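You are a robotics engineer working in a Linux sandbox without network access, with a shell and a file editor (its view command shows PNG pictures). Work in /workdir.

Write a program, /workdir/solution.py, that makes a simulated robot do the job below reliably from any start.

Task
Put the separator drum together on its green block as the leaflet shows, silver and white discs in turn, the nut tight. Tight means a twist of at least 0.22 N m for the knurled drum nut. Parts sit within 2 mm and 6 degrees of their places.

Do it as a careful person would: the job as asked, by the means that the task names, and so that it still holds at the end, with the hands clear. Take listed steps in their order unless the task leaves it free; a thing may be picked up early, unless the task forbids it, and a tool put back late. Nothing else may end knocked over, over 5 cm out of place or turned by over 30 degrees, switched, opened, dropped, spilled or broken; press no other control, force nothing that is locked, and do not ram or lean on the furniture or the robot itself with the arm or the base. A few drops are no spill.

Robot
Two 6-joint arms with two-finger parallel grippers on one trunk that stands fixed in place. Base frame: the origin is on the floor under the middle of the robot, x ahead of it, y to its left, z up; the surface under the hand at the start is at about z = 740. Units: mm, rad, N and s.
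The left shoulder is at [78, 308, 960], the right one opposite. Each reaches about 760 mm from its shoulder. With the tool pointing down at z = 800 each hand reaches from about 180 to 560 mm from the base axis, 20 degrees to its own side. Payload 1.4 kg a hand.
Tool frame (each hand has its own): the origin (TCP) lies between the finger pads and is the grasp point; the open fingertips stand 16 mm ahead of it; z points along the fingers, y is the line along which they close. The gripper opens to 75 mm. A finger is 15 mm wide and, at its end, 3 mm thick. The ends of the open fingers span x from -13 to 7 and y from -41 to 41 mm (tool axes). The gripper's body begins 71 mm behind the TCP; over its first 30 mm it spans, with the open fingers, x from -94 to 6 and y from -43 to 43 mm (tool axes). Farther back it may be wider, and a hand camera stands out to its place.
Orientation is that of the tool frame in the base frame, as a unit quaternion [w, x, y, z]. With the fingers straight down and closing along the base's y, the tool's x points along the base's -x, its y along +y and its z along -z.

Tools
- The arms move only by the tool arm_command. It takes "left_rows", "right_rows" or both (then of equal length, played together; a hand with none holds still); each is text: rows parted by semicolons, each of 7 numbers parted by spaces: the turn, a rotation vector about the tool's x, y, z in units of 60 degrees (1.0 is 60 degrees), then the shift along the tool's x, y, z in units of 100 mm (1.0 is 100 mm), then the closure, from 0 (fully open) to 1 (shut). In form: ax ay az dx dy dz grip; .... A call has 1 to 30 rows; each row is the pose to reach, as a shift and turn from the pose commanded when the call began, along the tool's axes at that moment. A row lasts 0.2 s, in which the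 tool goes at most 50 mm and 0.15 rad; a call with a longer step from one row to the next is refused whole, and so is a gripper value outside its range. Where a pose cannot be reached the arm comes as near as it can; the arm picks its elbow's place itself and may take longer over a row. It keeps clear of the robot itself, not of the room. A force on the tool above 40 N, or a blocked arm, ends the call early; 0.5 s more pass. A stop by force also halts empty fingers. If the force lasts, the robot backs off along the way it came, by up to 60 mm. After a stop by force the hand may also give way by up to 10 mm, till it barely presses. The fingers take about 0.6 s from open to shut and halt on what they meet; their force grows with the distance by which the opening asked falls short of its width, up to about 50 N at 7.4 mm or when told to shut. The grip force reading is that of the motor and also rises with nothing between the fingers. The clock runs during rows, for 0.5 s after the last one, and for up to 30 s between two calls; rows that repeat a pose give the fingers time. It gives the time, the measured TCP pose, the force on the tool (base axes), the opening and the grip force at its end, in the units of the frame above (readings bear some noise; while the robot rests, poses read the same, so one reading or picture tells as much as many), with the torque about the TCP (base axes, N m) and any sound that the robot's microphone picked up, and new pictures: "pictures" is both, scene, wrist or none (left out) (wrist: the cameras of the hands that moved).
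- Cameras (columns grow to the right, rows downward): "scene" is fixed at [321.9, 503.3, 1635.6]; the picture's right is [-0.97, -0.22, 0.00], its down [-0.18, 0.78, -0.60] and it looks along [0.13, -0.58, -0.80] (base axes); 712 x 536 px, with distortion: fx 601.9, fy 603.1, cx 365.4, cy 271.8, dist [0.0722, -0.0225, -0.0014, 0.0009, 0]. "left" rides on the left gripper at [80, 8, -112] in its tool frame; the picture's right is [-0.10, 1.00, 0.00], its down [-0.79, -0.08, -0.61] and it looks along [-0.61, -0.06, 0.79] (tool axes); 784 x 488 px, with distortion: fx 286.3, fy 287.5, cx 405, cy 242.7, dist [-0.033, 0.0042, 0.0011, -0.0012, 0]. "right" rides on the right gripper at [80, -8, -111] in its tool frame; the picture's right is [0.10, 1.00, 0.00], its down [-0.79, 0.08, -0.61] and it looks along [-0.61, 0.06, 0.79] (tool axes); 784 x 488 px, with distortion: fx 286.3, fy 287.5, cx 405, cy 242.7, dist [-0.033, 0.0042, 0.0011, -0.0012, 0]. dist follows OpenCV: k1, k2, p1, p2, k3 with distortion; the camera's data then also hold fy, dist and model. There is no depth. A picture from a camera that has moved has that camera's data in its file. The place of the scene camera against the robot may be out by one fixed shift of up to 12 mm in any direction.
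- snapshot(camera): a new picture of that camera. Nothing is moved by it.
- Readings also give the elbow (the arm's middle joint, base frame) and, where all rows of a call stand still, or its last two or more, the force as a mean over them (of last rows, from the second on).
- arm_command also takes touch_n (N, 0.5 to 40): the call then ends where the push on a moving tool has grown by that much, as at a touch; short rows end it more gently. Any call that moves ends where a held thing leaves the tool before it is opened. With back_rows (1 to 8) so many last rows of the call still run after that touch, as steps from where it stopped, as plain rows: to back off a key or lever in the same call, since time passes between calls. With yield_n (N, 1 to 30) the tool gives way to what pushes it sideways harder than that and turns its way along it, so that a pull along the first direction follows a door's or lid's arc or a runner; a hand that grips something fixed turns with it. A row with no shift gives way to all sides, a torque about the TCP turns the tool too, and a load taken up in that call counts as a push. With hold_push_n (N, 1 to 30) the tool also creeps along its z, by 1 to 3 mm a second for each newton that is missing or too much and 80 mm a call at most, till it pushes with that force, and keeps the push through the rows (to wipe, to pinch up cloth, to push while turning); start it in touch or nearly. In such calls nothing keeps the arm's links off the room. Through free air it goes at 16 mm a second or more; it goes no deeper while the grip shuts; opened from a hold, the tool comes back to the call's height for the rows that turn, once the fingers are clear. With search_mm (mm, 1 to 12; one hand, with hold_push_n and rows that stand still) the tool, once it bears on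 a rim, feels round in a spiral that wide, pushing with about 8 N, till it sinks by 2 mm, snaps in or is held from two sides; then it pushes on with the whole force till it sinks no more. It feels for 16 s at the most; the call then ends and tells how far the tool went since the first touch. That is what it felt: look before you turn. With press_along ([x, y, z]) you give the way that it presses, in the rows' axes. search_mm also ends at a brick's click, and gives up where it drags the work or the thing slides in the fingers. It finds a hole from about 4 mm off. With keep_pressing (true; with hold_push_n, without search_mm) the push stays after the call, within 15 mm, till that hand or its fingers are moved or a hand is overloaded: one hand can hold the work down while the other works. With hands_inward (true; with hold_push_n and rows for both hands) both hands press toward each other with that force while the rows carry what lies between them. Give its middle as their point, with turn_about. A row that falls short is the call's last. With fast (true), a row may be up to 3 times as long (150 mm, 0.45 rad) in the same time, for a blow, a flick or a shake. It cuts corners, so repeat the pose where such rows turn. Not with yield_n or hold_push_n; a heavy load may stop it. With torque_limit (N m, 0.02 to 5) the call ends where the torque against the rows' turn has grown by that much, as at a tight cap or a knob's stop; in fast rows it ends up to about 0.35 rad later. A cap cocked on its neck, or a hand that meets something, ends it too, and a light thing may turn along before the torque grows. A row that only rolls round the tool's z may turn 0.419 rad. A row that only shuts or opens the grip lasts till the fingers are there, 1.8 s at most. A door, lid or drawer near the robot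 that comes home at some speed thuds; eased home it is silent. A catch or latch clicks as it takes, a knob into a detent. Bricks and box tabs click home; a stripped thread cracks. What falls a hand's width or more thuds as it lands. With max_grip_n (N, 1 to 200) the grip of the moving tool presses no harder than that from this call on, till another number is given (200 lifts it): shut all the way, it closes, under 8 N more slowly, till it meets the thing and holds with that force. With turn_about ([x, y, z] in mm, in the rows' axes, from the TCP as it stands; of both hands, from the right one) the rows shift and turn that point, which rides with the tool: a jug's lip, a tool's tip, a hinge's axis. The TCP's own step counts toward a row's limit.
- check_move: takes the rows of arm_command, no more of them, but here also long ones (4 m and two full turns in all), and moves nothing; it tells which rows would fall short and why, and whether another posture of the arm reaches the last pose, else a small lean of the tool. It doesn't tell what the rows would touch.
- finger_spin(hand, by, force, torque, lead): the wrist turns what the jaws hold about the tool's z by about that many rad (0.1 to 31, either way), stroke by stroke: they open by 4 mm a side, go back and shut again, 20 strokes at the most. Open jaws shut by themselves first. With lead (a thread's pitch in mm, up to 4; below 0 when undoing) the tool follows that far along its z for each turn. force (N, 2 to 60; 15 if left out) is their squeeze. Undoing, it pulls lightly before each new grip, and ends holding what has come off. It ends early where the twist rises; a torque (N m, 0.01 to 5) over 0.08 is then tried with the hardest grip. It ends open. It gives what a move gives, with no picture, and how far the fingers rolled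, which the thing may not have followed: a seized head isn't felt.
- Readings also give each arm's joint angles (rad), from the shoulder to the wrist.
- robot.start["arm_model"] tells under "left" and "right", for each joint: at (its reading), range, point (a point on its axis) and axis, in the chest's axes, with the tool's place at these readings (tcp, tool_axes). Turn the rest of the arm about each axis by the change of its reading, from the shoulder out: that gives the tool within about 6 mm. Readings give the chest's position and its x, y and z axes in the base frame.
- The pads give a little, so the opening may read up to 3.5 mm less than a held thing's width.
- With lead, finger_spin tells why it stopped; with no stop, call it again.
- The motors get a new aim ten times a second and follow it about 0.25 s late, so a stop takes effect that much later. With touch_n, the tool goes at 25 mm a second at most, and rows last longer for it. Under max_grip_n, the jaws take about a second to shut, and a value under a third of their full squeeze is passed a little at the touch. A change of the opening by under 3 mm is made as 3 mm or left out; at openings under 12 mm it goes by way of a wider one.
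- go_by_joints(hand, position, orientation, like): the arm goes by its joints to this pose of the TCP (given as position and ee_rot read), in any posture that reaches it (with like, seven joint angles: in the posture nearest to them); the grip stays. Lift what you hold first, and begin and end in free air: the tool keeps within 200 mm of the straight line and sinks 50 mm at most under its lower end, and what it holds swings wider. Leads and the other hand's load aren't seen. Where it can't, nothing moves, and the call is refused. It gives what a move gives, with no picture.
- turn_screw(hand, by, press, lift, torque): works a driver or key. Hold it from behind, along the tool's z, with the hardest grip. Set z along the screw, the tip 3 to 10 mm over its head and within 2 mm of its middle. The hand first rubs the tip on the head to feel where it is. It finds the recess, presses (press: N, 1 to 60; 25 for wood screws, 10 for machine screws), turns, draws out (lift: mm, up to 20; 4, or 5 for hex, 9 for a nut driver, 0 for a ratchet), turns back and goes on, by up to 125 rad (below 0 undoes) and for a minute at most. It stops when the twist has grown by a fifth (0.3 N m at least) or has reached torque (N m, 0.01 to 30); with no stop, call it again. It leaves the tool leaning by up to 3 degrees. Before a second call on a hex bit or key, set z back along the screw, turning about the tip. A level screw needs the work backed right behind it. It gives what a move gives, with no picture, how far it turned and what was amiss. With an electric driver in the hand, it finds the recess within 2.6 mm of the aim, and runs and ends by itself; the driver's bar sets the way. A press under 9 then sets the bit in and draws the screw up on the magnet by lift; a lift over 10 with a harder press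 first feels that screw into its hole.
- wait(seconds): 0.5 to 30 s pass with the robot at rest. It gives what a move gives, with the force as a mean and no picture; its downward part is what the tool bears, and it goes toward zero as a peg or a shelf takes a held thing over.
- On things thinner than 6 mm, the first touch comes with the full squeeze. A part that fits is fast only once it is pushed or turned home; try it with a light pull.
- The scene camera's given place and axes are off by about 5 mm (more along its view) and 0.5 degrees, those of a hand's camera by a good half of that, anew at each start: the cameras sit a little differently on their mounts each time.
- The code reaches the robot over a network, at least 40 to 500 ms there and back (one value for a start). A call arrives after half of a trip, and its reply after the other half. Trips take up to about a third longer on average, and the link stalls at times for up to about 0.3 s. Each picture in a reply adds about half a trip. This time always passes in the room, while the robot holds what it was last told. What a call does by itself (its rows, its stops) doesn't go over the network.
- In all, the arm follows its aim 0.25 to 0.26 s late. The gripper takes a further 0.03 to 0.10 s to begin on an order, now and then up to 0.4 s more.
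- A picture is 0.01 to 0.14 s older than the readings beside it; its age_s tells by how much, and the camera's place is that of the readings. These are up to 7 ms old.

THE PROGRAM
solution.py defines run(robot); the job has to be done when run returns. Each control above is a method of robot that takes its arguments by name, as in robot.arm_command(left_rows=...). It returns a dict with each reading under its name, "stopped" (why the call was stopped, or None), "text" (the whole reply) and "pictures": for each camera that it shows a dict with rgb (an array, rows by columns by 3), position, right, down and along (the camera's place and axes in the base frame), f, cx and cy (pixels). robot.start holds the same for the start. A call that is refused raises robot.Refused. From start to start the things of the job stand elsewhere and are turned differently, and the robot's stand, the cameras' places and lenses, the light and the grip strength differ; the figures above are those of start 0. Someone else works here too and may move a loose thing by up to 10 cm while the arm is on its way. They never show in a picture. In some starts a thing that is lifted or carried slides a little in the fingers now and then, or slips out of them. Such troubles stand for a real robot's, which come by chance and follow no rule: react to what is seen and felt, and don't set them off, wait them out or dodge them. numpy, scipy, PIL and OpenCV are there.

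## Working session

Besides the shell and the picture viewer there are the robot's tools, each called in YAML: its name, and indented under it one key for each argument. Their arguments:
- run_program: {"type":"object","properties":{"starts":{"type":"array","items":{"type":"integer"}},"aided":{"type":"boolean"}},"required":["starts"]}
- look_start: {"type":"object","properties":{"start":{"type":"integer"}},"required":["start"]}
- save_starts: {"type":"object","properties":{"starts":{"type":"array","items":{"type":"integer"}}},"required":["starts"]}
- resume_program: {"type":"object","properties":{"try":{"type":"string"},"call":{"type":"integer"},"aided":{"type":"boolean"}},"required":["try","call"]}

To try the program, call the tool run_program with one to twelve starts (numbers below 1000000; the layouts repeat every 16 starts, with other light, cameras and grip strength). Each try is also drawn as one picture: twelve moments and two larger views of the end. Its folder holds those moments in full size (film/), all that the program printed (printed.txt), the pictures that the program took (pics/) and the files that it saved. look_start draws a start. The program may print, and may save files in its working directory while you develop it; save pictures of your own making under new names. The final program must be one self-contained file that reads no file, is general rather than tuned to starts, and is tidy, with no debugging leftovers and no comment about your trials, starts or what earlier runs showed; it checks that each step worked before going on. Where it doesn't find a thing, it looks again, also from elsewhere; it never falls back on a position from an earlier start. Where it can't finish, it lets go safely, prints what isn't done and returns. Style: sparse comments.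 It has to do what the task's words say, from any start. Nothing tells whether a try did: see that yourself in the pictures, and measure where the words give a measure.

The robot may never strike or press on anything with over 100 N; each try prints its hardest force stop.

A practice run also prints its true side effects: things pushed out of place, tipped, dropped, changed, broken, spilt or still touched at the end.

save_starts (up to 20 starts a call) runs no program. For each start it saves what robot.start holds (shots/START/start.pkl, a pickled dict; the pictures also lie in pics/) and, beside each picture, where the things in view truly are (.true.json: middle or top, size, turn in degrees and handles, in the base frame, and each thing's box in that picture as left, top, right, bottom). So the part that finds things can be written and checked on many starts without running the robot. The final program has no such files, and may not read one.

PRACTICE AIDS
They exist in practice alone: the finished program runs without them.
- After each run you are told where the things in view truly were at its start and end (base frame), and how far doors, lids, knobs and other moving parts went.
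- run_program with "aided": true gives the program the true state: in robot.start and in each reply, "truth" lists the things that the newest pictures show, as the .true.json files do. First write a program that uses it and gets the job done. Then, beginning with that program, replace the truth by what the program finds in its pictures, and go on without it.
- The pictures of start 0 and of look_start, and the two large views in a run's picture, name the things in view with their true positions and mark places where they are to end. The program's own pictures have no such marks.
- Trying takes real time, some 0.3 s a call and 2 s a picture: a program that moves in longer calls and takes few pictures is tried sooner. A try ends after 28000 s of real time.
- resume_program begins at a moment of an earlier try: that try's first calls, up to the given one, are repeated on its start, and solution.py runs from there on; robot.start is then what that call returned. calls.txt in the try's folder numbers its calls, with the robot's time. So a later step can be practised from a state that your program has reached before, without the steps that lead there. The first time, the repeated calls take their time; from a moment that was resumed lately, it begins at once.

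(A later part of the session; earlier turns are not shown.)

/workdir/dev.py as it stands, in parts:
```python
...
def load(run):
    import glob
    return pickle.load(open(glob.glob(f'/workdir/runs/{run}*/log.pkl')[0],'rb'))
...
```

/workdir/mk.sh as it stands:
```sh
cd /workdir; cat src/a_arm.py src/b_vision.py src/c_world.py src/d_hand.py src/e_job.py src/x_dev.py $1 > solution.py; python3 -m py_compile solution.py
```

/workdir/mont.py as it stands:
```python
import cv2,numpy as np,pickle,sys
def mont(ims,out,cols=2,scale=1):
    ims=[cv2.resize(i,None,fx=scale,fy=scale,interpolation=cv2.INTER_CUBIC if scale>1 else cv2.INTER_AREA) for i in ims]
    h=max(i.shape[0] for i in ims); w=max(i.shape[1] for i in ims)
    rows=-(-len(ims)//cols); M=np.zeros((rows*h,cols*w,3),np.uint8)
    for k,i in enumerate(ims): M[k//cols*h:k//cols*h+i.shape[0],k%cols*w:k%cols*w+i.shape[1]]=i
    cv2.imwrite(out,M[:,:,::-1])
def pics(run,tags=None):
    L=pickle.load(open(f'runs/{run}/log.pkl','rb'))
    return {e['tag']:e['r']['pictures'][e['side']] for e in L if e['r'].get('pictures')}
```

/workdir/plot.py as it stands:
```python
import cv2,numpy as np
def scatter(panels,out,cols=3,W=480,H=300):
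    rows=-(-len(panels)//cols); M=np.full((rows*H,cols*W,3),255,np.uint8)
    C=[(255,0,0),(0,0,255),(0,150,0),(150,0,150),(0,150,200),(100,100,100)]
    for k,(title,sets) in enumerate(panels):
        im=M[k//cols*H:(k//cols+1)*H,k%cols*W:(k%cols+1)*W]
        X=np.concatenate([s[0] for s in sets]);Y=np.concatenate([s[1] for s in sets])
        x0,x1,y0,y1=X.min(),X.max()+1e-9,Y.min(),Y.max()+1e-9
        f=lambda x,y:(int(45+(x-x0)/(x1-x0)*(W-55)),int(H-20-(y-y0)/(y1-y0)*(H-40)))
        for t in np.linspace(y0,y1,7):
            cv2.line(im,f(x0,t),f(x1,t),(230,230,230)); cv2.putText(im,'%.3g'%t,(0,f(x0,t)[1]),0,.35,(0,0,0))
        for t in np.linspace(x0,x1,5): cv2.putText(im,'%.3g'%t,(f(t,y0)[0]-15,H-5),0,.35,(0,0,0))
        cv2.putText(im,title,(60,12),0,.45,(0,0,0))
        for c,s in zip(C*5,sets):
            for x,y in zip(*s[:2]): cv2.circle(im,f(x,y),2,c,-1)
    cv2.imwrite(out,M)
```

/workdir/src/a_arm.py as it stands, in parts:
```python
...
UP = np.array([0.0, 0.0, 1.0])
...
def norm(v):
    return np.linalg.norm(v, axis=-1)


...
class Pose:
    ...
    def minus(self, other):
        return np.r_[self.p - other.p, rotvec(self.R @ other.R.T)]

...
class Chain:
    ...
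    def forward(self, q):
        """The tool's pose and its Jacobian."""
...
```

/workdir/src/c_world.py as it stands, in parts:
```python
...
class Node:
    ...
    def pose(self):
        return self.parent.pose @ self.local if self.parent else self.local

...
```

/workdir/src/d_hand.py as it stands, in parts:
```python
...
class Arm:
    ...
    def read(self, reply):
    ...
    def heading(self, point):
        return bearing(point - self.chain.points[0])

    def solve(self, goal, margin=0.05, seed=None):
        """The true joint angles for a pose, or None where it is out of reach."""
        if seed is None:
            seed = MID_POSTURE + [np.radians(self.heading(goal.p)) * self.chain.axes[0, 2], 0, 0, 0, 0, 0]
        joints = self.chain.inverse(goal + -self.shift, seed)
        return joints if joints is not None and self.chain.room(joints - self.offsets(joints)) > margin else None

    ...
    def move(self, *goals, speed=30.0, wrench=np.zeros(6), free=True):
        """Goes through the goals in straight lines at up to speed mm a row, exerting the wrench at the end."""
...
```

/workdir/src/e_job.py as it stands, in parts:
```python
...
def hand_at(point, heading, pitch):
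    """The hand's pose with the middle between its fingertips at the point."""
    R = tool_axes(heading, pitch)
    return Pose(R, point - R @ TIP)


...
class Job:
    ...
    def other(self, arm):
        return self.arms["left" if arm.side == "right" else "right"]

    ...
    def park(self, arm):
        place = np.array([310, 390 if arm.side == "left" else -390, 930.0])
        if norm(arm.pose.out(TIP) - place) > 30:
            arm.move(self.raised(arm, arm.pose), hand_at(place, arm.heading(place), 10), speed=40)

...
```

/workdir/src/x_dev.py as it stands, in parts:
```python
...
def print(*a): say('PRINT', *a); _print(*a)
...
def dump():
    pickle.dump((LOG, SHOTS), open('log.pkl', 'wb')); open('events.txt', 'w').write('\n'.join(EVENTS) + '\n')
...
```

```bash
cd /workdir && cat > ev.sh <<'E'
# ev.sh RUN [from [to]] : compact events
awk -v a=${2:-0} -v b=${3:-99999} '($1+0>=a && $1+0<=b) || $1+0==0' /workdir/runs/$1*/events.txt | sed -E "s/ dis[0-9]+\/[0-9]+//g; s/ +/ /g; s/\[ /[/g; s/\{'speed.*//; s/ lag \[[^]]*\]$LAG//" | cut -c1-190
E
sh ev.sh 013
```

```text
 2 move r t137 [450.2 -78. 813.5] d [-18.1 32.7 -0.1] err [3.7 -8.2 2.6 -1.4 -0.6 -0.7] 
 3 grip r (75,) 75.0 0.0 shift [-0.7 7.7 2.6]
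 4 move r t140 [452.9 -76.5 795.5] d [-0.3 2. -23.2] err [3.4 10.8 8.5 2.8 -1.3 1.1] 
 5 look r jump [-1.2 1.1 -0.2] blo57/2 con37/3
 6 move r t143 [452.9 -76.5 795.5] d [-2.1 -11.9 -8.3] err [3.5 12.5 8.4 2.8 -0.9 0.9] 
 7 look r jump [0.1 0.1 0.1] blo58/0 con37/2
 8 move r t146 [452.9 -76.5 795.5] d [-3.6 -12.6 -8.5] err [3. 12.1 7.9 2.7 -0.8 1. ] 
 9 look r jump [0.5 0.2 0.4] blo57/1 con39/3
 10 move r t149 [453. -76.6 795.5] d [-3.5 -12.3 -8.2] err [3.5 12.3 8.2 2.8 -0.9 0.9] 
 11 look r jump [0.1 -0.1 0. ] blo58/0 con40/2
 12 move r t151 [453. -76.6 795.6] d [-3.6 -12.2 -8.2] err [3.8 12.1 8.1 2.8 -1. 0.8] 
 13 look r jump [-0.1 0. 0. ] blo59/0 con41/2
 17 dip False 15.2 -> 8.9 [-2.6 9.7 -6.3]
 18 grip r (64,) 64.3 1.6 shift [-2.5 5.1 -0.7]
 19 look r jump [-1.7 2.7 0.5] blo54/12 con36/2
 20 grip r (75,) 75.0 0.1 shift [-0.5 -0.4 -3.4]
 21 look r jump [0.2 -0.7 -0.4] blo56/4 con41/1
 21 == REPORT sealing ring UNSEEN local [-0.8 -3.3 15.5] tilt 3.4 ('rubber sealing ring', array([-5., 62., 32.]), [744.0, 825.0], 108, 6.0, [59.0, 59.0, 4.0])
 22 move r t167 [450. -48.8 884.8] d [0. 0. 91.3] err [-1. -2.2 -2.4 -0.3 0.5 -0.2] 
 22 CHECKPOINT call 102
 22 PLAN disc holder right -6.835284704158843 20
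 23 move r t171 [521.2 -355.2 828.8] d [72.2 -304.3 -53.6] err [-2.1 -5. -5.5 -0.5 1.1 -0.4] 
 24 grip r (55,) 55.0 0.0 shift [-0.1 -0.4 -0.2]
 25 look r jump [0.5 1.1 0.2] hol75/0 nut47/1
 26 move r t175 [521.2 -355. 800.8] d [1.7 4.6 -22.4] err [-2.7 0.2 -2.6 -0.3 0.6 -0.2] 
 27 look r jump [0. 0.2 -0.1] hol73/0 nut51/2
 28 move r t178 [521.1 -355. 788.9] d [2.5 -0.3 -9.3] err [-1.7 -0.2 -2.1 -0.4 0.5 -0. ] 
 29 grip r (0, 25) 18.2 24.9 shift [-0.1 0.1 -1.7]
 30 move r t183 [519.3 -355.2 815.1] d [0. 0. 30.] err [-1.8 -0. -1.2 0. 0.5 -0. ] 
 31 look r jump [0.4 0.5 0.4] hol68/0 nut47/1
 31 held disc holder seen local [4.9 0.2 34.9] at [524.8 -355.4 779.7] tilt 0.4 open 18.2 true tilt 0 err [-0.5 -0. 0.7]
 32 move r t190 [449.3 -83.2 903.8] d [-68.6 271.5 89.5] err [-2.4 -1.5 -3.3 -0.5 0.6 -0.1] 
 33 look r jump [0.7 -0.9 0.5] blo60/1 hol60/1 con47/1
 33 held disc holder seen local [5. 0.2 34.7] at [452.9 -82.6 866.4] tilt 0.7 open 18.2 true tilt 1 err [1. -1. 0.5]
 34 move r t193 [450.8 -82. 884.9] d [3.3 3.5 -16. ] err [-1.6 -1.1 -1. -0.4 0.2 -0.1] 
 36 trim 1.98 -> 0.38 in 2
 37 look r jump [-0.7 -0.4 -1.5] blo59/2 hol56/1 con46/1
 37 held disc holder seen local [5.1 0.2 34.5] at [455.3 -79.9 848.4] tilt 0.3 open 18.2 true tilt 1 err [0.3 -0.3 0.5]
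 40 trim 0.94 -> 0.40 in 3
 41 look r jump [0.3 0.1 0.2] blo60/0 hol57/0 con48/1
 41 held disc holder seen local [5.1 0.3 34.4] at [456.4 -79.3 848.9] tilt 0.2 open 18.2 true tilt 1 err [0.4 -0.7 0.9]
 42 dip True 9.4 -> -1.0 [-2.5 -1.4 -10.4]
 43 move r t203 [449.7 -82.8 852.8] d [0.5 0.4 -20.1] err [-0.9 -0.5 -3.8 -0.3 0.2 -0. ] 
 44 move r t205 [449.6 -82.9 828.9] d [0.9 0.4 -20. ] err [-0.3 0. -0.4 -0.2 0.1 -0. ] 
 45 move r t207 [449.6 -83. 810.4] d [0.3 -0.1 -18.1] err [-0.3 0.1 -0.5 -0.2 0. -0. ] 
 45 left -0.5063676559656471
 46 look r jump [0.3 -0.6 -0.2] blo57/0 hol56/2 con44/0
 46 held disc holder seen local [4.9 0.2 34.2] at [455.1 -80.5 775.8] tilt 0.4 open 18.2 true tilt 1 err [0. -0.9 0.8]
 47 grip r (34,) 34.2 0.1 shift [0.2 -0.1 -1.1]
 48 move r t212 [449.8 -83.5 885.7] d [0. 0. 77.] err [-0.6 -0.6 -0. -0.1 0.3 0.1] 
 49 look r jump [-0.1 -0.3 0.1] blo59/0 hol73/4 con47/1
 49 == REPORT disc holder seen local [-0.3 -0.1 11.5] tilt 0.3 ('disc holder', array([0., 0., 37.]), [764.0, 814.0], 0, 37.0, [46.0, 44.0, 50.0])
 49 CHECKPOINT call 129
 49 PLAN disc left -15.434703232292282 20
 50 move l t217 [371.4 214. 808.5] d [62.1 -180.4 -138.3] err [-0.3 -0.8 -1. -0. 0.2 -0.2] 
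 51 grip l (70,) 70.0 0.0 shift [-0. 0.2 -0.1]
 52 look l jump [1.2 -0.2 0.6] blo37/3 con51/1
 53 move l t222 [371.8 213.5 782.5] d [-0.5 0.2 -25.5] err [-1.3 0.1 0.1 0.1 0.1 -0. ] 
 54 look l jump [0.5 -0. 0. ] blo39/2 con56/0
 55 move l t224 [371.8 213.3 770.5] d [0.8 -0.2 -12.1] err [-1.6 0.3 0.4 0.1 0.2 0. ] 
 56 grip l (0, 25) 47.0 24.3 shift [-0.4 0.1 -1.1]
 57 move l t229 [369.7 213.7 799.9] d [0. 0. 30.] err [2.7 -0.8 2.2 -0.2 -0.8 -0.2] 
 58 look l jump [0.1 -0.2 0.3] blo38/2
 58 held disc seen local [-3.9 0.2 10.3] at [379.7 210.9 794.3] tilt 2.0 open 47.0 true tilt 2 err [1.5 -0.8 0.5]
 59 move r t234 [307.5 -389.1 945.3] d [-143.2 -305.6 56.4] err [0.2 -0.5 4.9 -0.4 -0.8 0.2] 
 60 move l t240 [449.2 -75.8 877.6] d [76.6 -288.5 75.1] err [1. -0.6 6.6 -0.5 -0.5 0. ] 
 61 look l jump [-1.8 1.8 -5.4] blo48/2 nut64/1 cov58/1
 61 held disc seen local [-4. 0.2 10.3] at [453.6 -79.5 870.4] tilt 0.4 open 47.0 true tilt 0 err [1.4 -0.2 -0.4]
 62 move l t243 [448. -76.8 858.8] d [-0.5 -2.2 -20. ] err [0.7 0.7 -4.6 -0.1 0.1 0.1] 
 63 move l t245 [448.3 -76.5 834.2] d [-0.3 -0.4 -20. ] err [1.9 -1.5 5.6 -0.5 -0.4 -0. ] 
 64 move l t246 [448.4 -76.5 833.5] d [-1.9 1.5 -6.3] err [0.3 0. 0.1 -0.2 -0.1 -0. ] 
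 65 look l jump [0.8 -0.2 0.7] blo48/3 cov57/0
 65 held disc seen local [-4. 0.2 10.2] at [454.7 -81.5 826. ] tilt 0.3 open 47.0 true tilt 1 err [1.4 -0.2 0.2]
 66 move l t249 [449.4 -77.5 826.5] d [-0.1 -0.8 -7.8] err [2.5 -2. 5.6 -0.8 -0.7 0.2] 
 68 trim 2.08 -> 0.45 in 2
 69 look l jump [-0.5 0.1 -0.2] blo47/5 cov57/0
 69 held disc seen local [-4. 0.1 10.2] at [455.2 -82.8 822.6] tilt 0.6 open 47.0 true tilt 1 err [0.9 -0.4 -0.1]
 70 dip True 15.5 -> 1.5 [-2.6 2.7 -14. ]
 71 move l t255 [449. -76.2 797. ] d [1.7 -1. -20.1] err [1.3 -0.2 2. -0.1 -0.5 0.2] 
 72 move l t257 [449.1 -76.1 789.5] d [-1.1 0.3 -9.4] err [-0.4 0.1 1. -0.2 -0.1 0.1] 
 72 left 0.998859903138495
 73 look l jump [0.8 0.3 0.2] blo35/1 hol43/22 cov58/2
 73 held disc UNSEEN local [-4. 0.2 10.2] at [454.8 -80.6 782.4] tilt 0.3 open 46.9 true tilt 15 err [2.8 -1.1 -0.4]
 74 grip l (64,) 63.8 0.1 shift [-0. 0.1 -0.2]
 75 move l t262 [449.5 -75.6 885.6] d [0. 0. 95.1] err [0.9 0.7 0.5 0. 0.1 -0. ] 
 76 look l jump [-0. -0.5 2.7] blo57/8 cov57/0
 76 == REPORT disc seen local [-0.7 0.9 8.8] tilt 0.2 ('silver disc', array([-3., 2., 21.]), [767.0, 779.0], 0, -25.0, [48.0, 47.0, 12.0])
 76 CHECKPOINT call 156
 76 PLAN disc left -27.73024203701841 20
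 77 move l t268 [374.4 134.8 808.8] d [-76.1 210.2 -80. ] err [-0.7 1.5 -4.3 0.1 0.6 0.1] 
 78 grip l (70,) 69.9 0.0 shift [0.4 -0.1 -0.3]
 79 look l jump [1.4 0.6 1. ] cov50/2 con56/3
 80 move l t272 [374.5 134.8 782.8] d [-0.9 -1.9 -22.4] err [-0.2 0.5 -1. -0. 0.1 0.2] 
 81 look l jump [-0.8 0.1 -0.8] cov53/1 con56/1
 82 move l t274 [374.5 134.7 770.8] d [1. -0.7 -10.2] err [0.1 -0.4 -0.2 0. -0. -0.1] 
 83 grip l (0, 25) 46.5 23.7 shift [-0.2 0.5 -0.9]
 84 move l t279 [374.5 134.8 799.7] d [0. 0. 30.] err [0.6 -0.2 0.8 -0.2 -0.6 -0.1] 
 85 look l jump [0.1 -0.6 0.1] cov53/0
 85 held disc seen local [-2.5 0.1 8.9] at [380.1 131.6 793.1] tilt 0.7 open 46.5 true tilt 1 err [1. 0.1 0.3]
 86 move l t285 [449.8 -76.7 876.5] d [74.6 -210.8 75.9] err [1.2 -1.4 10.5 -0.8 -1.1 0. ] 
 87 look l jump [-0.9 0.1 -2.1] blo50/2 nut64/1 cov57/2
 87 held disc seen local [-2.6 0.1 9. ] at [454.2 -82. 877.4] tilt 1.0 open 46.5 true tilt 1 err [2. -0.4 0.6]
 88 move l t288 [450.9 -75.6 865. ] d [0.8 2.4 -19.9] err [-2. 0.8 1.3 -0.1 0.1 -0.1] 
 89 move l t290 [450.7 -75.8 846.2] d [1.8 -1. -20. ] err [0.6 -0.8 5.4 -0.4 -0.4 -0.1] 
 90 move l t292 [450.5 -75.9 832.6] d [-0.8 0.7 -19.1] err [1.6 -1.4 4.9 -0.5 -0.6 -0. ] 
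 91 move l t294 [450.5 -75.9 832.6] d [-1.6 1.4 -4.9] err [1.2 -1.7 4.5 -0.6 -0.4 -0.1] 
 92 shake [-3.4 -0. -0.8]
 93 move l t298 [450.5 -75.9 832.6] d [2.2 1.7 -3.6] err [0.7 -1. 2.5 -0.4 -0.2 -0.2] 
 94 shake [2.2 2.7 -3.6]
 95 look l jump [1.2 0.2 0.6] blo42/2 cov59/1
 95 held disc seen local [-2.6 0.1 9.1] at [458.8 -77.8 824.5] tilt 1.3 open 46.5 true tilt 2 err [1.4 -0.3 -0.3]
 96 move l t303 [451.6 -77.1 825.6] d [-3. -3. -6.4] err [1.3 -0. 4.9 -0.3 -0.5 -0. ] 
 97 trim 0.92 -> 0.40 in 1
 98 look l jump [-1.1 -0.2 -1. ] blo43/5 cov58/7
 98 held disc seen local [-2.5 0.1 9.1] at [455.9 -82. 823.3] tilt 0.6 open 46.5 true tilt 1 err [1.8 -0.3 -0.5]
 99 dip True 16.3 -> 1.1 [-3.3 3. -15.2]
100 move l t308 [450.1 -76.4 795.8] d [1.6 -1.3 -20.1] err [0.1 -0.6 3.8 -0.1 0.2 -0.1] 
101 move l t310 [450.1 -76.5 791.7] d [-0.2 0.6 -8. ] err [-0.3 -0.8 2.1 -0.1 0.2 0.1] 
102 move l t311 [450.1 -76.5 791.7] d [0.3 0.8 -2.1] err [-0.4 -0.6 0.7 -0.1 0.1 -0. ] 
102 left 0.7203860631486947
103 look l jump [0.8 0.2 0.8] blo34/2 cov57/0
103 held disc seen local [-2.6 0.1 9. ] at [454.5 -80.7 785.6] tilt 0.1 open 46.5 true tilt 0 err [0.4 0. -0.2]
104 grip l (64,) 63.6 0.0 shift [0.1 0.6 -1.7]
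105 move l t317 [450.6 -76.3 885.5] d [0. 0. 94.1] err [-0.2 0.1 -0.3 0. -0. -0.2] 
106 look l jump [0.8 0.3 2.2] blo55/7 cov56/0
106 == REPORT disc seen local [-0.3 0.4 14.8] tilt 0.5 ('silver disc', array([-2., 1., 25.]), [771.0, 783.0], 0, -16.0, [48.0, 47.0, 12.0])
106 CHECKPOINT call 186
```

```bash
cd /workdir && LAG=X sh ev.sh 013 50 106 | grep -E "move l|shake|dip"; cat t5.py
```

```text
 50 move l t217 [371.4 214. 808.5] d [62.1 -180.4 -138.3] err [-0.3 -0.8 -1. -0. 0.2 -0.2] lag [5 12 15 -16 16 -12] 
 53 move l t222 [371.8 213.5 782.5] d [-0.5 0.2 -25.5] err [-1.3 0.1 0.1 0.1 0.1 -0. ] lag [5 18 11 -18 12 -14] 
 55 move l t224 [371.8 213.3 770.5] d [0.8 -0.2 -12.1] err [-1.6 0.3 0.4 0.1 0.2 0. ] lag [6 20 10 -21 -13 -13] 
 57 move l t229 [369.7 213.7 799.9] d [0. 0. 30.] err [2.7 -0.8 2.2 -0.2 -0.8 -0.2] lag [6 -24 -21 22 -14 -9] 
 60 move l t240 [449.2 -75.8 877.6] d [76.6 -288.5 75.1] err [1. -0.6 6.6 -0.5 -0.5 0. ] lag [7 -22 16 -21 -13 -14] 
 62 move l t243 [448. -76.8 858.8] d [-0.5 -2.2 -20. ] err [0.7 0.7 -4.6 -0.1 0.1 0.1] lag [10 16 -3 -3 16 14] 
 63 move l t245 [448.3 -76.5 834.2] d [-0.3 -0.4 -20. ] err [1.9 -1.5 5.6 -0.5 -0.4 -0. ] lag [8 22 24 -24 16 -11] 
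 64 move l t246 [448.4 -76.5 833.5] d [-1.9 1.5 -6.3] err [0.3 0. 0.1 -0.2 -0.1 -0. ] lag [8 22 3 -10 15 15] 
 66 move l t249 [449.4 -77.5 826.5] d [-0.1 -0.8 -7.8] err [2.5 -2. 5.6 -0.8 -0.7 0.2] lag [8 29 -24 -10 15 11] 
 70 dip True 15.5 -> 1.5 [-2.6 2.7 -14. ] lag [-1 24 -4 -2 0 1]
 71 move l t255 [449. -76.2 797. ] d [1.7 -1. -20.1] err [1.3 -0.2 2. -0.1 -0.5 0.2] lag [1 26 11 -16 8 -13] 
 72 move l t257 [449.1 -76.1 789.5] d [-1.1 0.3 -9.4] err [-0.4 0.1 1. -0.2 -0.1 0.1] lag [-6 30 2 -12 -13 -14] 
 75 move l t262 [449.5 -75.6 885.6] d [0. 0. 95.1] err [0.9 0.7 0.5 0. 0.1 -0. ] lag [-3 20 -5 4 -11 -9] 
 77 move l t268 [374.4 134.8 808.8] d [-76.1 210.2 -80. ] err [-0.7 1.5 -4.3 0.1 0.6 0.1] lag [-1 15 15 -17 -13 -11] 
 80 move l t272 [374.5 134.8 782.8] d [-0.9 -1.9 -22.4] err [-0.2 0.5 -1. -0. 0.1 0.2] lag [9 17 14 -17 -12 13] 
 82 move l t274 [374.5 134.7 770.8] d [1. -0.7 -10.2] err [0.1 -0.4 -0.2 0. -0. -0.1] lag [6 17 15 -17 13 -11] 
 84 move l t279 [374.5 134.8 799.7] d [0. 0. 30.] err [0.6 -0.2 0.8 -0.2 -0.6 -0.1] lag [8 -25 -22 21 13 -10] 
 86 move l t285 [449.8 -76.7 876.5] d [74.6 -210.8 75.9] err [1.2 -1.4 10.5 -0.8 -1.1 0. ] lag [7 -12 9 -13 -15 -15] 
 88 move l t288 [450.9 -75.6 865. ] d [0.8 2.4 -19.9] err [-2. 0.8 1.3 -0.1 0.1 -0.1] lag [-5 30 -8 -9 -12 -14] 
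 89 move l t290 [450.7 -75.8 846.2] d [1.8 -1. -20. ] err [0.6 -0.8 5.4 -0.4 -0.4 -0.1] lag [-5 28 11 -17 14 -11] 
 90 move l t292 [450.5 -75.9 832.6] d [-0.8 0.7 -19.1] err [1.6 -1.4 4.9 -0.5 -0.6 -0. ] lag [-4 27 9 -10 13 14] 
 91 move l t294 [450.5 -75.9 832.6] d [-1.6 1.4 -4.9] err [1.2 -1.7 4.5 -0.6 -0.4 -0.1] lag [-4 27 -17 15 -11 14] 
 92 shake [-3.4 -0. -0.8]
 93 move l t298 [450.5 -75.9 832.6] d [2.2 1.7 -3.6] err [0.7 -1. 2.5 -0.4 -0.2 -0.2] lag [-4 23 10 -12 18 -10] 
 94 shake [2.2 2.7 -3.6]
 96 move l t303 [451.6 -77.1 825.6] d [-3. -3. -6.4] err [1.3 -0. 4.9 -0.3 -0.5 -0. ] lag [8 29 -19 13 -15 15] 
 99 dip True 16.3 -> 1.1 [-3.3 3. -15.2] lag [1 25 -6 -1 1 1]
100 move l t308 [450.1 -76.4 795.8] d [1.6 -1.3 -20.1] err [0.1 -0.6 3.8 -0.1 0.2 -0.1] lag [7 23 25 -31 19 16] 
101 move l t310 [450.1 -76.5 791.7] d [-0.2 0.6 -8. ] err [-0.3 -0.8 2.1 -0.1 0.2 0.1] lag [6 22 21 -26 17 12] 
102 move l t311 [450.1 -76.5 791.7] d [0.3 0.8 -2.1] err [-0.4 -0.6 0.7 -0.1 0.1 -0. ] lag [6 22 15 -19 17 -14] 
105 move l t317 [450.6 -76.3 885.5] d [0. 0. 94.1] err [-0.2 0.1 -0.3 0. -0. -0.2] lag [9 29 -20 14 14 -10] 
from dev import *
L,S=load(sys.argv[1]); side=sys.argv[2]; ch=Chain(L[0][2],side); aim=ch.at.copy(); q0=None
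np.set_printoptions(precision=1)
for n,(name,kw,r) in enumerate(L,1):
    if side+'_rows' not in kw: continue
    row=np.array(kw[side+'_rows'].split(';')[-1].split(),float); last=aim
    aim=ch.inverse(ch.forward(aim)[0]@Pose(rot(row[:3]*np.pi/3),row[3:6]*100),aim)
    w,x,y,z=r[side+'_ee_rot']; q=ch.inverse(Pose(Rotation.from_quat([x,y,z,w]).as_matrix(),r[side+'_position']),aim); qj=np.array(r[side+'_joint angles'])[JOINTS]
    if int(sys.argv[3])<=n<=int(sys.argv[4]): print(n,'%.1f'%r['t'],'daim',(aim-last)*1000,'dq',(q-q0)*1000,'lag',(aim-q)*1000,'dz %.1f'%(r[side+'_position'][2]-z0))
    q0=q; z0=r[side+'_position'][2]
```

```bash
cd /workdir
cat > x5.py <<'E'
@guarded
def run(robot):
    J=Job(robot); rng=np.random.default_rng(int(abs(robot.start['left_position'][0])*10)); D=[]
    for arm in J.arms.values():
        J.park(J.other(arm)); s=1 if arm.side=='left' else -1
        for i in range(9):
            while True:
                p=np.array([rng.uniform(350,570),s*rng.uniform(-110,330),rng.uniform(880,900)]); pitch=rng.uniform(15,42)
                g=hand_at(p,arm.heading(p),pitch)
                if arm.solve(g,.1) is not None and arm.solve(g+UP*-30,.1) is not None and arm.solve(g+UP*60,.1) is not None: break
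            for dz,sp in ((40,30),(20,12),(8,8),(-15,8),(-25,6),(0,8),(40,15)):
                q0=arm.q.copy(); arm.move(g+UP*dz,speed=sp)
                D.append(dict(side=arm.side,q0=q0,q=arm.q.copy(),aim=arm.aim.copy(),way=arm.way.copy(),sp=sp,dz=dz,err=arm.pose.minus(g+UP*dz),f=arm.reply[arm.side+'_force']))
    pickle.dump(D,open('D.pkl','wb'))
E
sh mk.sh x5.py
```

```text
(no output)
```

run_program:
  starts: [0,3,6]
  aided: true

```text
start 0: the program ran to its end; ended at 267 s after 128 calls; force stops 0; side effects: none; picture: runs/014_start0/film.png
truly, at the start (base frame, mm): green drum block middle [454.0, -79.0, 752.0], turned -158.0 degrees; drum bottom middle [556.0, -270.0, 794.0], turned -19.0 degrees; rubber sealing ring middle [431.0, -356.0, 761.0], turned 1.0 degrees; disc holder middle [525.0, -354.0, 775.0], turned 1.0 degrees; silver disc middle [377.0, 134.0, 768.0], turned 2.0 degrees; white disc middle [380.0, 54.0, 768.0], turned 2.0 degrees; silver disc middle [449.0, 216.0, 768.0], turned 2.0 degrees; white disc middle [525.0, 139.0, 768.0], turned 2.0 degrees; silver disc middle [528.0, 59.0, 768.0], turned 2.0 degrees; white disc middle [454.0, 57.0, 768.0], turned 2.0 degrees; silver disc middle [375.0, 214.0, 768.0], turned 2.0 degrees; red dividing cone middle [451.0, 136.0, 773.0], turned 2.0 degrees; drum cover middle [391.0, -261.0, 779.0], turned -64.0 degrees; knurled drum nut middle [484.0, -293.0, 756.0], turned 1.0 degrees; white drying board middle [472.0, -295.0, 749.0], turned 1.0 degrees; noodle machine crank middle [574.0, 644.0, 927.0], turned to 0.0 degrees (shut 0.0, open 360.0)
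truly, at the end (base frame, mm): green drum block middle [454.0, -79.0, 752.0], turned -158.0 degrees; drum bottom middle [556.0, -270.0, 794.0], turned -19.0 degrees; rubber sealing ring middle [431.0, -356.0, 761.0], turned 1.0 degrees; disc holder middle [525.0, -354.0, 775.0], turned 1.0 degrees; silver disc middle [377.0, 134.0, 768.0], turned 2.0 degrees; white disc middle [380.0, 54.0, 768.0], turned 2.0 degrees; silver disc middle [449.0, 216.0, 768.0], turned 2.0 degrees; white disc middle [525.0, 139.0, 768.0], turned 2.0 degrees; silver disc middle [528.0, 59.0, 768.0], turned 2.0 degrees; white disc middle [454.0, 57.0, 768.0], turned 2.0 degrees; silver disc middle [375.0, 214.0, 768.0], turned 2.0 degrees; red dividing cone middle [451.0, 136.0, 773.0], turned 2.0 degrees; drum cover middle [391.0, -261.0, 779.0], turned -64.0 degrees; knurled drum nut middle [484.0, -293.0, 756.0], turned 1.0 degrees; peg board middle [451.0, 136.0, 760.0], turned 2.0 degrees; white drying board middle [472.0, -295.0, 749.0], turned 1.0 degrees
truly, parts that move: noodle machine crank turns from 0 (shut) to 360 (open) degrees: 0 at the start, 0 to 0 on the way, 0 at the end

start 3: the program ran to its end; ended at 285 s after 128 calls; force stops 0; side effects: none; picture: runs/014_start3/film.png
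truly, at the start (base frame, mm): green drum block middle [486.0, 83.0, 752.0], turned 11.0 degrees; drum bottom middle [537.0, -84.0, 794.0], turned 12.0 degrees; rubber sealing ring middle [443.0, -210.0, 761.0], turned 0.0 degrees; disc holder middle [537.0, -210.0, 775.0], turned 0.0 degrees; silver disc middle [370.0, 302.0, 768.0], turned -3.0 degrees; white disc middle [366.0, 222.0, 768.0], turned -3.0 degrees; silver disc middle [449.0, 377.0, 768.0], turned -3.0 degrees; white disc middle [518.0, 293.0, 768.0], turned -3.0 degrees; silver disc middle [513.0, 213.0, 768.0], turned -3.0 degrees; white disc middle [439.0, 218.0, 768.0], turned -3.0 degrees; silver disc middle [375.0, 382.0, 768.0], turned -3.0 degrees; red dividing cone middle [444.0, 298.0, 773.0], turned -3.0 degrees; drum cover middle [391.0, -88.0, 779.0], turned 95.0 degrees; knurled drum nut middle [497.0, -148.0, 756.0], turned 0.0 degrees; peg board middle [444.0, 298.0, 760.0], turned -3.0 degrees; white drying board middle [485.0, -150.0, 749.0], turned 0.0 degrees
truly, at the end (base frame, mm): green drum block middle [486.0, 83.0, 752.0], turned 11.0 degrees; drum bottom middle [508.0, -76.0, 794.0], turned 12.0 degrees; rubber sealing ring middle [443.0, -210.0, 761.0], turned 0.0 degrees; disc holder middle [537.0, -210.0, 775.0], turned 0.0 degrees; silver disc middle [370.0, 302.0, 768.0], turned -3.0 degrees; white disc middle [366.0, 222.0, 768.0], turned -3.0 degrees; silver disc middle [449.0, 377.0, 768.0], turned -3.0 degrees; white disc middle [518.0, 293.0, 768.0], turned -3.0 degrees; silver disc middle [513.0, 213.0, 768.0], turned -3.0 degrees; white disc middle [439.0, 218.0, 768.0], turned -3.0 degrees; silver disc middle [375.0, 382.0, 768.0], turned -3.0 degrees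; red dividing cone middle [444.0, 298.0, 773.0], turned -3.0 degrees; drum cover middle [391.0, -88.0, 779.0], turned 95.0 degrees; knurled drum nut middle [497.0, -148.0, 756.0], turned 0.0 degrees; peg board middle [444.0, 298.0, 760.0], turned -3.0 degrees; white drying board middle [485.0, -150.0, 749.0], turned 0.0 degrees

start 6: the program ran to its end; ended at 292 s after 128 calls; force stops 0; side effects: none; picture: runs/014_start6/film.png
truly, at the start (base frame, mm): green drum block middle [497.0, -37.0, 752.0], turned -83.0 degrees; drum bottom middle [632.0, 15.0, 784.0], turned 92.0 degrees; rubber sealing ring middle [493.0, -310.0, 761.0], turned 0.0 degrees; disc holder middle [587.0, -310.0, 775.0], turned 0.0 degrees; silver disc middle [446.0, 222.0, 768.0], turned -4.0 degrees; white disc middle [441.0, 142.0, 768.0], turned -4.0 degrees; silver disc middle [525.0, 297.0, 768.0], turned -4.0 degrees; white disc middle [594.0, 212.0, 768.0], turned -4.0 degrees; silver disc middle [588.0, 132.0, 768.0], turned -4.0 degrees; white disc middle [514.0, 137.0, 768.0], turned -4.0 degrees; silver disc middle [451.0, 302.0, 768.0], turned -4.0 degrees; red dividing cone middle [520.0, 217.0, 773.0], turned -4.0 degrees; drum cover middle [489.0, -188.0, 779.0], turned 0.0 degrees; knurled drum nut middle [547.0, -248.0, 756.0], turned 0.0 degrees; peg board middle [520.0, 217.0, 760.0], turned -4.0 degrees; white drying board middle [535.0, -250.0, 749.0], turned 0.0 degrees
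truly, at the end (base frame, mm): green drum block middle [497.0, -37.0, 752.0], turned -83.0 degrees; drum bottom middle [632.0, 15.0, 784.0], turned 92.0 degrees; rubber sealing ring middle [493.0, -310.0, 761.0], turned 0.0 degrees; disc holder middle [587.0, -310.0, 775.0], turned 0.0 degrees; silver disc middle [446.0, 222.0, 768.0], turned -4.0 degrees; white disc middle [441.0, 142.0, 768.0], turned -4.0 degrees; silver disc middle [525.0, 297.0, 768.0], turned -4.0 degrees; white disc middle [594.0, 212.0, 768.0], turned -4.0 degrees; silver disc middle [588.0, 132.0, 768.0], turned -4.0 degrees; white disc middle [514.0, 137.0, 768.0], turned -4.0 degrees; silver disc middle [451.0, 302.0, 768.0], turned -4.0 degrees; red dividing cone middle [520.0, 217.0, 773.0], turned -4.0 degrees; drum cover middle [489.0, -188.0, 779.0], turned 0.0 degrees; knurled drum nut middle [547.0, -248.0, 756.0], turned 0.0 degrees; peg board middle [520.0, 217.0, 760.0], turned -4.0 degrees; white drying board middle [535.0, -250.0, 749.0], turned 0.0 degrees
```

```bash
cd /workdir && cat > t7.py <<'E'
from dev import *
from mont import mont
import plot,inspect
print(inspect.signature(plot.scatter))
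np.set_printoptions(precision=1)
for st in (0,3,6):
    D=pickle.load(open(f'runs/014_start{st}/D.pkl','rb')); L,_=load(f'014_start{st}')
    for side in ('right','left'):
        d=[x for x in D if x['side']==side]; ch=Chain(L[0][2],side)
        q=np.array([x['q'] for x in d]); dq=q-np.array([x['q0'] for x in d]); lag=(np.array([x['aim'] for x in d])-q)*1000; way=np.array([x['way'] for x in d])
        e=np.array([x['err'][:3] for x in d]); print(st,side,'err sd',e.std(0),'max',np.abs(e).max(0))
        for j in range(5):
            m=(dq[:,j]*way[:,j]>0.008)
            if m.sum()<8: continue
            reach=np.array([norm((ch.forward(x)[0].p-ch.points[0])[:2]) for x in q]); reach=(reach-450)/100
            A=np.c_[np.ones(len(q)),way[:,j],reach,reach*way[:,j]][m]; c,*_=np.linalg.lstsq(A,lag[m,j],rcond=None); r=lag[m,j]-A@c
            print('   j',j+1,'n',m.sum(),'centre,half,centre/reach,half/reach',c,'res sd %.1f max %.1f'%(r.std(),np.abs(r).max()))
E
python3 t7.py
```

```text
(panels, out, cols=3, W=480, H=300)
0 right err sd [0.6 0.7 1.9] max [1.4 2.1 6.4]
   j 1 n 18 centre,half,centre/reach,half/reach [-0.5  7.4  0.5  0. ] res sd 1.5 max 4.0
   j 2 n 52 centre,half,centre/reach,half/reach [-5.5 24.1 -1.1  5.1] res sd 2.4 max 6.0
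   j 3 n 62 centre,half,centre/reach,half/reach [-2.3 19.5  1.   0.8] res sd 4.9 max 17.4
   j 4 n 62 centre,half,centre/reach,half/reach [ 0.2 16.1 -0.5  1.1] res sd 4.1 max 12.5
   j 5 n 11 centre,half,centre/reach,half/reach [-0.6 11.4  0.9  2.3] res sd 1.0 max 1.8
0 left err sd [0.7 0.6 1.4] max [1.8 1.7 3.8]
   j 1 n 23 centre,half,centre/reach,half/reach [0.4 6.4 0.5 0.4] res sd 1.0 max 2.3
   j 2 n 57 centre,half,centre/reach,half/reach [-4.3 24.4 -1.3  6.4] res sd 2.9 max 10.5
   j 3 n 63 centre,half,centre/reach,half/reach [-4.4 17.8  0.4 -0.1] res sd 4.4 max 12.9
   j 4 n 62 centre,half,centre/reach,half/reach [ 1.3 16.2 -1.  -1.2] res sd 3.8 max 8.2
3 right err sd [0.7 0.8 2.2] max [1.9 3.5 8.3]
   j 1 n 20 centre,half,centre/reach,half/reach [ 0.6  7.9 -0.9 -0.5] res sd 1.4 max 3.1
   j 2 n 55 centre,half,centre/reach,half/reach [-4.3 24.6 -1.3  6.9] res sd 3.3 max 10.2
   j 3 n 62 centre,half,centre/reach,half/reach [-3.1 19.2 -1.5 -0.1] res sd 5.0 max 13.9
   j 4 n 61 centre,half,centre/reach,half/reach [-0.9 16.   0.6  0. ] res sd 4.8 max 10.9
3 left err sd [0.7 0.6 2.4] max [2.3 1.6 6.9]
   j 1 n 21 centre,half,centre/reach,half/reach [-0.5  7.3  0.4  0. ] res sd 1.5 max 3.2
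   j 2 n 43 centre,half,centre/reach,half/reach [-5.1 25.4 -1.8  6.4] res sd 2.8 max 7.8
   j 3 n 62 centre,half,centre/reach,half/reach [-1.9 17.6  0.3  0.6] res sd 5.3 max 23.0
   j 4 n 62 centre,half,centre/reach,half/reach [-1.4 16.7  0.   0.4] res sd 4.5 max 15.6
6 right err sd [0.7 0.5 1.7] max [1.6 1.3 5. ]
   j 1 n 23 centre,half,centre/reach,half/reach [-0.1  6.   0.6  0.2] res sd 0.7 max 1.7
   j 2 n 49 centre,half,centre/reach,half/reach [-3.8 25.  -1.4  5.4] res sd 2.9 max 10.3
   j 3 n 62 centre,half,centre/reach,half/reach [-3.4 19.6 -0.6  1.6] res sd 5.6 max 14.8
   j 4 n 62 centre,half,centre/reach,half/reach [-0.8 15.   0.5  2.2] res sd 4.4 max 10.2
6 left err sd [0.6 0.5 1.8] max [1.6 1.4 5.7]
   j 1 n 16 centre,half,centre/reach,half/reach [ 0.4  6.9  0.5 -0.9] res sd 0.9 max 2.6
   j 2 n 48 centre,half,centre/reach,half/reach [-6.  25.1 -2.9  7.8] res sd 2.7 max 7.5
   j 3 n 63 centre,half,centre/reach,half/reach [ 1.1 18.5  2.8 -0.8] res sd 4.3 max 16.4
   j 4 n 63 centre,half,centre/reach,half/reach [-4.  17.  -1.1 -1.3] res sd 3.8 max 10.9
```

```bash
cd /workdir && cat > t7.py <<'E'
from dev import *
np.set_printoptions(precision=1)
D=[]
for st in (0,3,6): D+=pickle.load(open(f'runs/014_start{st}/D.pkl','rb'))
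q=np.array([x['q'] for x in D]); dq=q-np.array([x['q0'] for x in D]); lag=(np.array([x['aim'] for x in D])-q)*1000; way=np.array([x['way'] for x in D]); k=np.arange(len(D))%7
e=np.array([x['err'][:3] for x in D])
for i in range(7):
    m=k==i; print(i,D[i]['dz'],D[i]['sp'],'ez %.1f+-%.1f'%(e[m,2].mean(),e[m,2].std()),end=' | ')
    for j in (1,2,3):
        for s in (1,-1):
            mm=m&(way[:,j]==s)&(dq[:,j]*s>.008)
            if mm.sum()>4: print('j%d %+d n%d dq%.0f lag %.1f+-%.1f'%(j+1,s,mm.sum(),dq[mm,j].mean()*1000,lag[mm,j].mean(),lag[mm,j].std()),end='; ')
    print()
import plot
m=(k>0)
plot.scatter([(f'j{j+1}',[(dq[m,j]*1000,lag[m,j])]) for j in (1,2,3)],'v/a.png') if 0 else None
print(open('plot.py').read())
E
python3 t7.py
```

```text
0 40 30 ez 1.0+-2.1 | j2 +1 n24 dq419 lag 22.6+-4.7; j2 -1 n24 dq-307 lag -25.1+-4.8; j3 +1 n26 dq414 lag 15.1+-3.7; j3 -1 n24 dq-552 lag -21.2+-6.9; j4 +1 n21 dq298 lag 15.7+-4.9; j4 -1 n27 dq-292 lag -15.8+-4.0; 
1 20 12 ez -1.1+-1.9 | j2 +1 n40 dq24 lag 17.6+-3.7; j3 +1 n54 dq69 lag 15.6+-4.5; j4 -1 n54 dq-80 lag -16.3+-4.4; 
2 8 8 ez -0.4+-1.8 | j2 +1 n34 dq13 lag 17.4+-3.4; j3 +1 n54 dq36 lag 16.8+-5.5; j4 -1 n54 dq-45 lag -17.7+-5.0; 
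3 -15 8 ez -0.4+-1.5 | j2 +1 n47 dq29 lag 18.2+-3.7; j3 +1 n54 dq64 lag 16.9+-4.7; j4 -1 n54 dq-89 lag -17.8+-4.4; 
4 -25 6 ez -0.1+-1.1 | j2 +1 n37 dq15 lag 18.0+-4.2; j3 +1 n54 dq26 lag 15.6+-4.7; j4 -1 n54 dq-39 lag -16.8+-4.7; 
5 0 8 ez -1.0+-2.3 | j2 -1 n48 dq-36 lag -27.9+-5.1; j3 -1 n54 dq-67 lag -21.1+-4.3; j4 +1 n54 dq97 lag 15.4+-4.0; 
6 40 15 ez 0.1+-1.9 | j2 -1 n44 dq-38 lag -25.8+-5.7; j3 -1 n54 dq-129 lag -21.4+-7.1; j4 +1 n54 dq158 lag 15.2+-5.6; 
import cv2,numpy as np
def scatter(panels,out,cols=3,W=480,H=300):
    rows=-(-len(panels)//cols); M=np.full((rows*H,cols*W,3),255,np.uint8)
    C=[(255,0,0),(0,0,255),(0,150,0),(150,0,150),(0,150,200),(100,100,100)]
    for k,(title,sets) in enumerate(panels):
        im=M[k//cols*H:(k//cols+1)*H,k%cols*W:(k%cols+1)*W]
        X=np.concatenate([s[0] for s in sets]);Y=np.concatenate([s[1] for s in sets])
        x0,x1,y0,y1=X.min(),X.max()+1e-9,Y.min(),Y.max()+1e-9
        f=lambda x,y:(int(45+(x-x0)/(x1-x0)*(W-55)),int(H-20-(y-y0)/(y1-y0)*(H-40)))
        for t in np.linspace(y0,y1,7):
            cv2.line(im,f(x0,t),f(x1,t),(230,230,230)); cv2.putText(im,'%.3g'%t,(0,f(x0,t)[1]),0,.35,(0,0,0))
        for t in np.linspace(x0,x1,5): cv2.putText(im,'%.3g'%t,(f(t,y0)[0]-15,H-5),0,.35,(0,0,0))
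        cv2.putText(im,title,(60,12),0,.45,(0,0,0))
        for c,s in zip(C*5,sets):
            for x,y in zip(*s[:2]): cv2.circle(im,f(x,y),2,c,-1)
    cv2.imwrite(out,M)
```

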